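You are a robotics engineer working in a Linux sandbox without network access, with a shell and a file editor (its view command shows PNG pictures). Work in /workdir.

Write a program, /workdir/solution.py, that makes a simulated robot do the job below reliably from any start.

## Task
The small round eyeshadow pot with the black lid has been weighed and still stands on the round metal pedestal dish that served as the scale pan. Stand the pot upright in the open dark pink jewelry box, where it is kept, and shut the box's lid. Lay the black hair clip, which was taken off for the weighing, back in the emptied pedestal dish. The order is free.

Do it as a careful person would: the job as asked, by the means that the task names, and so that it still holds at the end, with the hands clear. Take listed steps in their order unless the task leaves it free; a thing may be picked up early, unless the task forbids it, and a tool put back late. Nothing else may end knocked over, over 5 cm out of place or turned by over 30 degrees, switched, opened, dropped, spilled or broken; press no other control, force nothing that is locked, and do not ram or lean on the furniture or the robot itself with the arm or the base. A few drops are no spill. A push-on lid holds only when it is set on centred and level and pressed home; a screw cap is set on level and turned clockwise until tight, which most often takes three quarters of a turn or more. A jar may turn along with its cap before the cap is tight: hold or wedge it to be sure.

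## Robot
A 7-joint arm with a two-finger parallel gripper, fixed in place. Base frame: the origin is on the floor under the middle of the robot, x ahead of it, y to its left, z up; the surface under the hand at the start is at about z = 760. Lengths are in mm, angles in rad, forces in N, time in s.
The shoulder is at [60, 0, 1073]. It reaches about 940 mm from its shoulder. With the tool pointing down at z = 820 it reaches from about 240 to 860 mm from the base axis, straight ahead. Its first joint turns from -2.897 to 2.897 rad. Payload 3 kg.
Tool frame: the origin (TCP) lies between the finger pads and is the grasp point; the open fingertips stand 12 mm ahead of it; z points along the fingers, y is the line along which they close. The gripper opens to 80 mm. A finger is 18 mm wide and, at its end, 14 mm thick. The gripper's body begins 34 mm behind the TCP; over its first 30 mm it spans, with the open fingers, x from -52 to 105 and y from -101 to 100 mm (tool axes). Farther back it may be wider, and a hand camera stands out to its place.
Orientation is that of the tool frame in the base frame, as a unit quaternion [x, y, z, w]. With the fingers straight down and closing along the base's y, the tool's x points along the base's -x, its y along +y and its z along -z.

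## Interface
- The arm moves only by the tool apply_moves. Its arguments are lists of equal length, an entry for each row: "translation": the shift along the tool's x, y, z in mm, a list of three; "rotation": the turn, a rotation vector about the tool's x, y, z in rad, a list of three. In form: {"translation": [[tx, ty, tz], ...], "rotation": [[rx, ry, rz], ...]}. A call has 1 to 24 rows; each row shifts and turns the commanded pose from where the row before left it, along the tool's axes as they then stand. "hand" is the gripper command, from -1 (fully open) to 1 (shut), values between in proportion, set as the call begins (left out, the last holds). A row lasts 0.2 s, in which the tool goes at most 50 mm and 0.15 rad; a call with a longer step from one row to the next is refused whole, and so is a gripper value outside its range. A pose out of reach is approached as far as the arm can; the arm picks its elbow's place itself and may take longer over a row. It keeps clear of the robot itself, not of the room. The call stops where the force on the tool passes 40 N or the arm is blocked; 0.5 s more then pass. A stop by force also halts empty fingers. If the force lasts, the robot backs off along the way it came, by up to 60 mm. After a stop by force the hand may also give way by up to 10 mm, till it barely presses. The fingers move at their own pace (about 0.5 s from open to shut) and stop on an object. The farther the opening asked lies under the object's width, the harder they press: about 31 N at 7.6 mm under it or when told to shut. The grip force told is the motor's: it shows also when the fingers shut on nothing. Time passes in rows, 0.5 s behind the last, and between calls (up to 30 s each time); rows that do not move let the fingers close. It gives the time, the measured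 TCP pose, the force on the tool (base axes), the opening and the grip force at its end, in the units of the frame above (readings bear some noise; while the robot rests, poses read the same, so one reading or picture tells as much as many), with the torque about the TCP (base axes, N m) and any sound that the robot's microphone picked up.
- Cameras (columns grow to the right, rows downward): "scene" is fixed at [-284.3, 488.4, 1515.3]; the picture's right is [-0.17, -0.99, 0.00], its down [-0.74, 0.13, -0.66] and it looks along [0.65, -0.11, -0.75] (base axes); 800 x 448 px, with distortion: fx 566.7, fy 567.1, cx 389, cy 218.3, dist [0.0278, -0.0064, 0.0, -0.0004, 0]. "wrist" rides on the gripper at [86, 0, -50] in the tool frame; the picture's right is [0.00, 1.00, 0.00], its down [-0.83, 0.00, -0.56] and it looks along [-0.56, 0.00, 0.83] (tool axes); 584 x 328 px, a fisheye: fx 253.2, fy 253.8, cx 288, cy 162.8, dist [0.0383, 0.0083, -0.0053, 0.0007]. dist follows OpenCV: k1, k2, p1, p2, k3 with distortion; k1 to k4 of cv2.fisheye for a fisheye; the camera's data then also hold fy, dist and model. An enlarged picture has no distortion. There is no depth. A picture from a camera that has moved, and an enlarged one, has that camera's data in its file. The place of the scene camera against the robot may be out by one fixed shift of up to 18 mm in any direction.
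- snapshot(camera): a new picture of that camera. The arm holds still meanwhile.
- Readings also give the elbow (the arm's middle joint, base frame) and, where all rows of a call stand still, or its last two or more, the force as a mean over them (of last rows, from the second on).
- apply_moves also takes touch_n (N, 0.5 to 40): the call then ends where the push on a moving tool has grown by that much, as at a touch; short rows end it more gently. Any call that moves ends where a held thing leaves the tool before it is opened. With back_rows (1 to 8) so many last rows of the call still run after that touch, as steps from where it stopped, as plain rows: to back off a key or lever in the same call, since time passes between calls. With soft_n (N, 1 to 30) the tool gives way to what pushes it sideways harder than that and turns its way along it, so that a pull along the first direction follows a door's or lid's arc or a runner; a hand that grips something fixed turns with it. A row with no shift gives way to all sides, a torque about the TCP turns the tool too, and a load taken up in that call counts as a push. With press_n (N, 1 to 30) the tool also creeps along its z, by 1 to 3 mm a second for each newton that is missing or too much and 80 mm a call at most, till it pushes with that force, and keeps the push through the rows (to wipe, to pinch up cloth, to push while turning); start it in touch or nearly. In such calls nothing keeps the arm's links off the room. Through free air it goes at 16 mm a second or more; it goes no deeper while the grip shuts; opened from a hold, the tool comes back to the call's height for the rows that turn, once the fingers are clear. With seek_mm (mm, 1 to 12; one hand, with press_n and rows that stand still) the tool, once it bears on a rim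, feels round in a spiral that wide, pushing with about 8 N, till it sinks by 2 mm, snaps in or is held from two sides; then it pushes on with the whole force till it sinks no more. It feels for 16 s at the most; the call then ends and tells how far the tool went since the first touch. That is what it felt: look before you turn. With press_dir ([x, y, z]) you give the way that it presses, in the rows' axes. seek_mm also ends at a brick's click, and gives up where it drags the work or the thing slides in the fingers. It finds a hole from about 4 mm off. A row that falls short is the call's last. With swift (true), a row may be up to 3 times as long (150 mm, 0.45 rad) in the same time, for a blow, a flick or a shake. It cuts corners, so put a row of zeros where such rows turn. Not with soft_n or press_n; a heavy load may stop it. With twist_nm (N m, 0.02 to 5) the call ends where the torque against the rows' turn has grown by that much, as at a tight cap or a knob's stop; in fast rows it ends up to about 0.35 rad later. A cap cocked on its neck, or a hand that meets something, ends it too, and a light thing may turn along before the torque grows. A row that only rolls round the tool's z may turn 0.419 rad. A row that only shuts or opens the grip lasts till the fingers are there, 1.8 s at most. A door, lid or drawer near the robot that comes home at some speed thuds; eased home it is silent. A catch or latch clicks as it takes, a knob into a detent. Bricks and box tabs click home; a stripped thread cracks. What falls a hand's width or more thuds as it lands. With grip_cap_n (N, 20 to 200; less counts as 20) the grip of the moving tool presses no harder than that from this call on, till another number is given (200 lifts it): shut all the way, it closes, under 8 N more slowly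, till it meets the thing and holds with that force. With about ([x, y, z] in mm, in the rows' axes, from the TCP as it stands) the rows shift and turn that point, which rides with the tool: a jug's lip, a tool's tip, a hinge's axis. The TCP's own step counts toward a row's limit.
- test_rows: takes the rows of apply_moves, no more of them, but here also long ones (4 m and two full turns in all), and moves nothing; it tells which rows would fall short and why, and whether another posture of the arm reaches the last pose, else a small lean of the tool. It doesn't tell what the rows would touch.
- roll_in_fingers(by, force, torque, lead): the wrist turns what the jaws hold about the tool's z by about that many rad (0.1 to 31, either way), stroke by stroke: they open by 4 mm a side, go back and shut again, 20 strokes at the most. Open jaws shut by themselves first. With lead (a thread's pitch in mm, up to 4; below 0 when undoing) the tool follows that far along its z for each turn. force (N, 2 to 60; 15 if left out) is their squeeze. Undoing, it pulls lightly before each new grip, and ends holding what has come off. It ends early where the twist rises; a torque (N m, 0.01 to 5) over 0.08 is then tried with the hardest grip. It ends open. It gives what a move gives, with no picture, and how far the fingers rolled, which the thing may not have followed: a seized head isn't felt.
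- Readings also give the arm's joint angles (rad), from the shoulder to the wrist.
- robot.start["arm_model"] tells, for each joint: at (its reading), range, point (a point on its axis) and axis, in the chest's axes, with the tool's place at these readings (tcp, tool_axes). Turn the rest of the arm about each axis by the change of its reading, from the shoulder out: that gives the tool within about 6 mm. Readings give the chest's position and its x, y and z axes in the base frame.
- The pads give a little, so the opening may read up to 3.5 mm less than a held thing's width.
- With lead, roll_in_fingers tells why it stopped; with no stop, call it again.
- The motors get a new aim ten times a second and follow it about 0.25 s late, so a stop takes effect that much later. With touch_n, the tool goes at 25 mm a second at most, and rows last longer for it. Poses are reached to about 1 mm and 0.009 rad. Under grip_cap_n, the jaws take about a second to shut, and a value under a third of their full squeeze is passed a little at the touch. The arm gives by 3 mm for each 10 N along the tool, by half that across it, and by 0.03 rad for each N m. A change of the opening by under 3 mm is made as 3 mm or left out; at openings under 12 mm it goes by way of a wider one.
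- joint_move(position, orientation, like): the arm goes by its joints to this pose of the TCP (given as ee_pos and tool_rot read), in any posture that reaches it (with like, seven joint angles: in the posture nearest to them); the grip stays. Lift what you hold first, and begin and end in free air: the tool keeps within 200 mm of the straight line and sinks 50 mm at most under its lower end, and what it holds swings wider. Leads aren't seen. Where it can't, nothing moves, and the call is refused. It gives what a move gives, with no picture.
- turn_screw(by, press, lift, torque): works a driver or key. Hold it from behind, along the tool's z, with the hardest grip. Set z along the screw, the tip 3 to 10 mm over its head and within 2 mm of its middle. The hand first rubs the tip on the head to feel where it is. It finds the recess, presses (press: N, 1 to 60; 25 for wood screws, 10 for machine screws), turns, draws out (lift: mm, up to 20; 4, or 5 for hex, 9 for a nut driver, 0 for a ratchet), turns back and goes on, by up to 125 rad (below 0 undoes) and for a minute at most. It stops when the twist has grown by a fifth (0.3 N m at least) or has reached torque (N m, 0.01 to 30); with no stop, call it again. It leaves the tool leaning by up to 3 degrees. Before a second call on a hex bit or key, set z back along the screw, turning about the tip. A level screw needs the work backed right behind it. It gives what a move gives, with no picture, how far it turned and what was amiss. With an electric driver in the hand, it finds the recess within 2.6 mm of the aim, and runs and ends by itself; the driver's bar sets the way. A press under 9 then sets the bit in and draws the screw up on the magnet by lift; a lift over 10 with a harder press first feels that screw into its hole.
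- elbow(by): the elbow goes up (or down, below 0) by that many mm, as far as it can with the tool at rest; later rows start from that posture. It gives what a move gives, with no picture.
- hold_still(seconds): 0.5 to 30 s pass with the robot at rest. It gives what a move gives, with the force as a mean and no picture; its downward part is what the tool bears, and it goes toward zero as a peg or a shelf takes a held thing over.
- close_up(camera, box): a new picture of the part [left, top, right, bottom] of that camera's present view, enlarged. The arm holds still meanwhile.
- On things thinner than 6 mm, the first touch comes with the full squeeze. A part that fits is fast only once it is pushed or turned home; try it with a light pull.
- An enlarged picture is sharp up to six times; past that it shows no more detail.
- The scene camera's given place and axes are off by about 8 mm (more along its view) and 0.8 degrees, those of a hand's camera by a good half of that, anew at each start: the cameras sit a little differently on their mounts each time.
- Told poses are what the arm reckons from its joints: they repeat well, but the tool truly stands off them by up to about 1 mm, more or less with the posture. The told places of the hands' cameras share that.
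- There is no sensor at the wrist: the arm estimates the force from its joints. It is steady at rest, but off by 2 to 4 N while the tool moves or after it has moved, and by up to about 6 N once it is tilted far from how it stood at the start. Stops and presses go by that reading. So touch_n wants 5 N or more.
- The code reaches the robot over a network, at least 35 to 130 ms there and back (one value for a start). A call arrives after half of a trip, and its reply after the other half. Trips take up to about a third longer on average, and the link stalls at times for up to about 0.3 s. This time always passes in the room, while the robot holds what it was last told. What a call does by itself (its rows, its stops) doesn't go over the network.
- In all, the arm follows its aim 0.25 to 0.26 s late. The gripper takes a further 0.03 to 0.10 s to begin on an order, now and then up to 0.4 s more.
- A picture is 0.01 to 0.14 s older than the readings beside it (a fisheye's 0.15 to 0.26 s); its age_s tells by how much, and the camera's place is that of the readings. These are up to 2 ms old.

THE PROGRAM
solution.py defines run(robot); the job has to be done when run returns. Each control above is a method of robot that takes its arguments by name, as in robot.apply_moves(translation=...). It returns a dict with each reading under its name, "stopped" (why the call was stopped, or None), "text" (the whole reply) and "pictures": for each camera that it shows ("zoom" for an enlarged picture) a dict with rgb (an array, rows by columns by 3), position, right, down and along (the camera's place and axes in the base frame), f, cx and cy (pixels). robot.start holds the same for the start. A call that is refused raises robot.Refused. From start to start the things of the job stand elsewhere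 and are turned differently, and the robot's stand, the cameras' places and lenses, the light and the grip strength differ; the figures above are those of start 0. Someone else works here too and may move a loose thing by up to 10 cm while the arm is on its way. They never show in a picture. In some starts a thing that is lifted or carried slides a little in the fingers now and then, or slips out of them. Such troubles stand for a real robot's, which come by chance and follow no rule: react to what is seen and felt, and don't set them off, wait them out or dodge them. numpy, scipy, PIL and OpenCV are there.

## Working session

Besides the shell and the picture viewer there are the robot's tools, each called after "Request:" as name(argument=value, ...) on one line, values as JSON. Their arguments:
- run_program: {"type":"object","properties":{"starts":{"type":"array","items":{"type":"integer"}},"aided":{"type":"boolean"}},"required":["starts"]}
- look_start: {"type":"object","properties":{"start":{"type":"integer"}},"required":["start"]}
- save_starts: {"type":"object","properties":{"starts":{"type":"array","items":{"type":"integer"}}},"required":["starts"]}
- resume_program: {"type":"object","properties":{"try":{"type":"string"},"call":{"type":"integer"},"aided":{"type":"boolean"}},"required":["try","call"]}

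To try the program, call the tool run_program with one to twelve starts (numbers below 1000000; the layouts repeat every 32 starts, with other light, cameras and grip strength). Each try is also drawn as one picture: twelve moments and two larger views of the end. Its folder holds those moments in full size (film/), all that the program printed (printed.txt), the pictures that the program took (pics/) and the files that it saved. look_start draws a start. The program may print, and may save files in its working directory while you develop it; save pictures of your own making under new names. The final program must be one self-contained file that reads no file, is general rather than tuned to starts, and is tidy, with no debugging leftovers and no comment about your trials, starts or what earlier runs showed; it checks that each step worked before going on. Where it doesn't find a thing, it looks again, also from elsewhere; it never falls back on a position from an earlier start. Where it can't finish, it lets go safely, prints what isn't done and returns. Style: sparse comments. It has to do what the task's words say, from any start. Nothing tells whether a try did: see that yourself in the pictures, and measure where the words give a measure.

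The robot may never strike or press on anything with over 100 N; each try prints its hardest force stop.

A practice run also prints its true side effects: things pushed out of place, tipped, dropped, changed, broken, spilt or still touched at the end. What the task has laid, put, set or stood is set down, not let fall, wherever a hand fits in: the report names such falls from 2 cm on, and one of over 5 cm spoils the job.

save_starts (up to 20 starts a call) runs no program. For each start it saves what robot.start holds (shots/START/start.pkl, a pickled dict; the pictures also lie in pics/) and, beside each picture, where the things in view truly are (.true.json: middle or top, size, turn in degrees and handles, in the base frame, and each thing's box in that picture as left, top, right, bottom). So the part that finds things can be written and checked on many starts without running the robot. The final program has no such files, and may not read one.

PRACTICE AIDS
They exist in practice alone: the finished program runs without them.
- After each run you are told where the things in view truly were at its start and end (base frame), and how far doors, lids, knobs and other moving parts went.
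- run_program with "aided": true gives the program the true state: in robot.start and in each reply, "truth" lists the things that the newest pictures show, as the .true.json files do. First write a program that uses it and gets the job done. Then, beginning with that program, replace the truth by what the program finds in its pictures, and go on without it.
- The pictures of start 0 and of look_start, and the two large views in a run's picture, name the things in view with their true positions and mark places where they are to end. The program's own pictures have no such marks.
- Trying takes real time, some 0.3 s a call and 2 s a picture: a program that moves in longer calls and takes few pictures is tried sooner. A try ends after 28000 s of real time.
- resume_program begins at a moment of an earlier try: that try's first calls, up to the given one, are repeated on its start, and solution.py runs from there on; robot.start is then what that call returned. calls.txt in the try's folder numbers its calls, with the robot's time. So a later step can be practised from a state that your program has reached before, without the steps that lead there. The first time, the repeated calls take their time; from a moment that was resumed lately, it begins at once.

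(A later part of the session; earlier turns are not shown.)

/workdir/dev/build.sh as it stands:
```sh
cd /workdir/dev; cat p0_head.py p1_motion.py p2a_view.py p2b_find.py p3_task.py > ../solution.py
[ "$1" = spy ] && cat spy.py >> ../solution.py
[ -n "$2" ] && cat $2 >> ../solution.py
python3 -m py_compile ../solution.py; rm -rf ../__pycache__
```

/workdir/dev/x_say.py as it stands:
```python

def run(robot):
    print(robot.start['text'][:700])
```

View /workdir/dev/pots070.png

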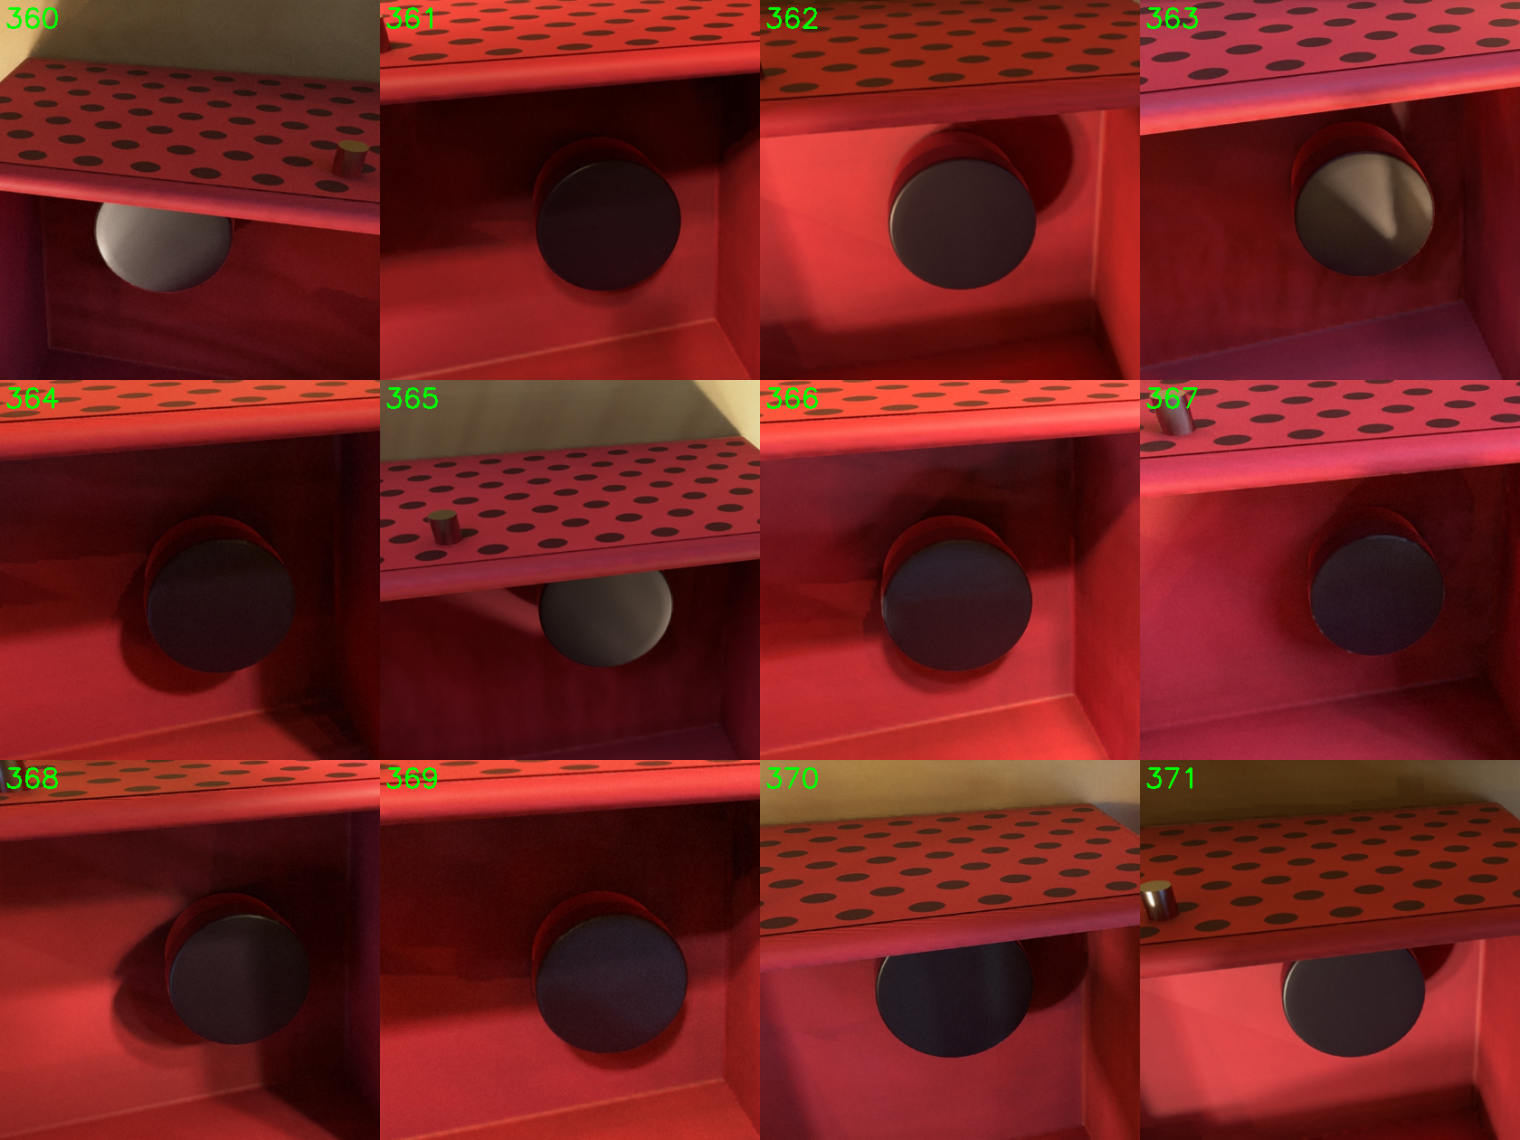

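View /workdir/dev/g.png

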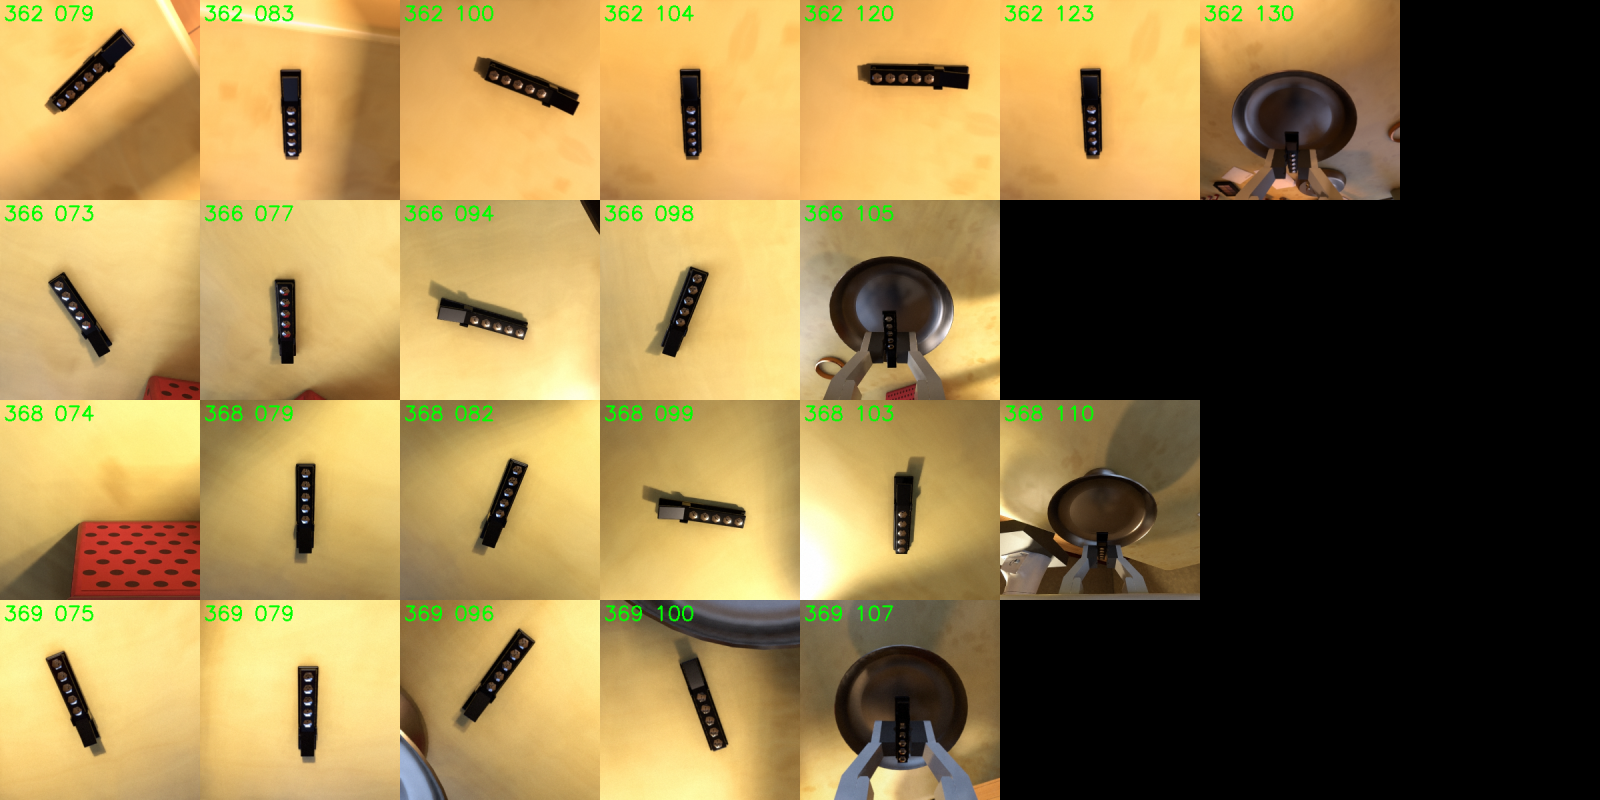

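```bash
cd /workdir/dev; cp ../solution.py final_85e6.py; bash build.sh no x_say.py
```

```text
(no output)
```

Request:
resume_program(try="070_start368", call=68)

```text
start 368: the program ran to its end; ended at 128 s after 0 calls; force stops 1, the hardest at 40 N; side effects: none; picture: runs/071_start368/film.png
truly, at the start (base frame, mm): eyeshadow pot middle [440.0, 324.0, 844.0], turned -45.0 degrees; case top [69.0, 563.0, 765.0], turned 10.0 degrees; jewelry box lid middle [55.0, 648.0, 910.0], turned to 100.0 degrees (shut 0.0, open 100.0); hair clip middle [296.0, 419.0, 764.0], turned -120.0 degrees; clip stand top [440.0, 324.0, 834.0], turned -45.0 degrees; eyeshadow pot lid middle [440.0, 324.0, 854.0], turned -45.0 degrees; pedestal dish middle [440.0, 324.0, 807.0], turned -45.0 degrees; mirror head middle [738.0, 504.0, 1088.0], turned to -0.0 degrees (shut 0.0, open 180.0); black hair clip arm middle [296.0, 419.0, 766.0], turned to -0.0 degrees (shut 0.0, open 24.0); bangle middle [503.0, 571.0, 765.0], turned -45.0 degrees
truly, at the end (base frame, mm): jewelry box lid middle [69.0, 563.0, 854.0], turned to -0.0 degrees (shut 0.0, open 100.0); hair clip middle [296.0, 421.0, 764.0], turned -100.0 degrees; black hair clip arm middle [296.0, 421.0, 766.0], turned to -0.0 degrees (shut 0.0, open 24.0); pedestal dish middle [440.0, 324.0, 807.0], turned -45.0 degrees; bangle middle [503.0, 571.0, 765.0], turned -45.0 degrees; jewelry box middle [70.0, 560.0, 802.0], turned 10.0 degrees; brush washing bowl middle [362.0, 769.0, 786.0], turned -45.0 degrees; mirror light knob middle [695.0, 453.0, 790.0], turned to 0.0 degrees (shut 0.0, open 120.0); paper tissue middle [731.0, 354.0, 762.0], its own corners [[644.0, 358.0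, 762.0], [688.0, 276.0, 760.0], [820.0, 346.0, 760.0], [772.0, 433.0, 760.0]], 100% lying open
truly, parts that move: jewelry box lid turns from 0 (shut) to 100 (open) degrees: 100 at the start, 0 to 100 on the way, -0 at the end; mirror head turns from 0 (shut) to 180 (open) degrees: -0 at the start, -0 to -0 on the way, -0 at the end; black hair clip arm turns from 0 (shut) to 24 (open) degrees: -0 at the start, -0 to -0 on the way, -0 at the end; mirror light knob turns from 0 (shut) to 120 (open) degrees: 0 at the start, 0 to 0 on the way, 0 at the end; palette lid turns from 0 (shut) to 135 (open) degrees: -0 at the start, -0 to -0 on the way, -0 at the end
t: 128.5
ee_pos: [294.7, 420.1, 774.3]
tool_rot: [-0.639, 0.763, -0.066, -0.079]
ft_force: [0.6, -0.2, 1.0]
mean force: [-0.51, -0.75, 4.27]
ft_torque: [0.01, 0.09, 0.1]
finger_gap: 13.8
finger_force: 0.1
joint angles: [1.005, 0.463, 0.059, 2.293, -0.168, 0.588, -0.183]
elbow: [170.9, 184.0, 1319.1]
joints allow a turn about the tool's z of: [2.967, -4.014]
chest position: [0.1, 0.0, 1073.1]
chest axes: [[1.0, 0.0, 0.0], [0.0, 1.0, 0.0], [0.0, 0.0, 1.0]]
stops so far: 1, the hardest at 40 N
stopped in row 1: the force on the tool passed its limit at 40 N (the readings are from after the stop); the commanded pose is now the measured one
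```

Request:
resume_program(try="070_start368", call=52)

```text
start 368: the program ran to its end; ended at 105 s after 0 calls; force stops 0; side effects: case lid is still touched; picture: runs/072_start368/film.png
truly, at the start (base frame, mm): eyeshadow pot middle [440.0, 324.0, 844.0], turned -45.0 degrees; case top [69.0, 563.0, 765.0], turned 10.0 degrees; jewelry box lid middle [55.0, 648.0, 910.0], turned to 100.0 degrees (shut 0.0, open 100.0); hair clip middle [296.0, 419.0, 764.0], turned -120.0 degrees; clip stand top [440.0, 324.0, 834.0], turned -45.0 degrees; eyeshadow pot lid middle [440.0, 324.0, 854.0], turned -45.0 degrees; pedestal dish middle [440.0, 324.0, 807.0], turned -45.0 degrees; mirror head middle [738.0, 504.0, 1088.0], turned to -0.0 degrees (shut 0.0, open 180.0); black hair clip arm middle [296.0, 419.0, 766.0], turned to -0.0 degrees (shut 0.0, open 24.0); bangle middle [503.0, 571.0, 765.0], turned -45.0 degrees
truly, at the end (base frame, mm): jewelry box lid middle [69.0, 563.0, 854.0], turned to 0.0 degrees (shut 0.0, open 100.0); hair clip middle [296.0, 419.0, 764.0], turned -120.0 degrees; clip stand top [440.0, 324.0, 834.0], turned -45.0 degrees; jewelry box middle [70.0, 560.0, 802.0], turned 10.0 degrees; black hair clip arm middle [296.0, 419.0, 766.0], turned to -0.0 degrees (shut 0.0, open 24.0); brush washing bowl middle [362.0, 769.0, 786.0], turned -45.0 degrees; pedestal dish middle [440.0, 324.0, 807.0], turned -45.0 degrees; bangle middle [503.0, 571.0, 765.0], turned -45.0 degrees
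truly, parts that move: jewelry box lid turns from 0 (shut) to 100 (open) degrees: 100 at the start, 0 to 100 on the way, 0 at the end; mirror head turns from 0 (shut) to 180 (open) degrees: -0 at the start, -0 to -0 on the way, -0 at the end; black hair clip arm turns from 0 (shut) to 24 (open) degrees: -0 at the start, -0 to -0 on the way, -0 at the end; mirror light knob turns from 0 (shut) to 120 (open) degrees: 0 at the start, 0 to 0 on the way, 0 at the end; palette lid turns from 0 (shut) to 135 (open) degrees: -0 at the start, -0 to -0 on the way, -0 at the end
t: 104.9
ee_pos: [78.0, 516.3, 874.3]
tool_rot: [0.767, -0.642, 0.0, 0.0]
ft_force: [-0.7, -3.9, 11.2]
ft_torque: [-0.04, -0.19, 0.07]
finger_gap: 0.0
finger_force: 12.7
joint angles: [1.269, 0.243, 0.258, 2.34, -0.113, 0.571, -0.131]
elbow: [85.2, 153.0, 1361.2]
joints allow a turn about the tool's z of: [2.269, -4.189]
chest position: [0.1, -0.3, 1073.1]
chest axes: [[1.0, 0.0, 0.0], [0.0, 1.0, 0.0003], [0.0, -0.0003, 1.0]]
heard: click
```

```bash
cd /workdir/dev; bash build.sh; md5sum ../solution.py final_85e6.py ../runs/070_start371/solution.py; grep -c "def run" ../solution.py
```

```text
85e6be5f79bf74540d46cf9dc513d043  ../solution.py
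85e6be5f79bf74540d46cf9dc513d043  final_85e6.py
85e6be5f79bf74540d46cf9dc513d043  ../runs/070_start371/solution.py
1
```

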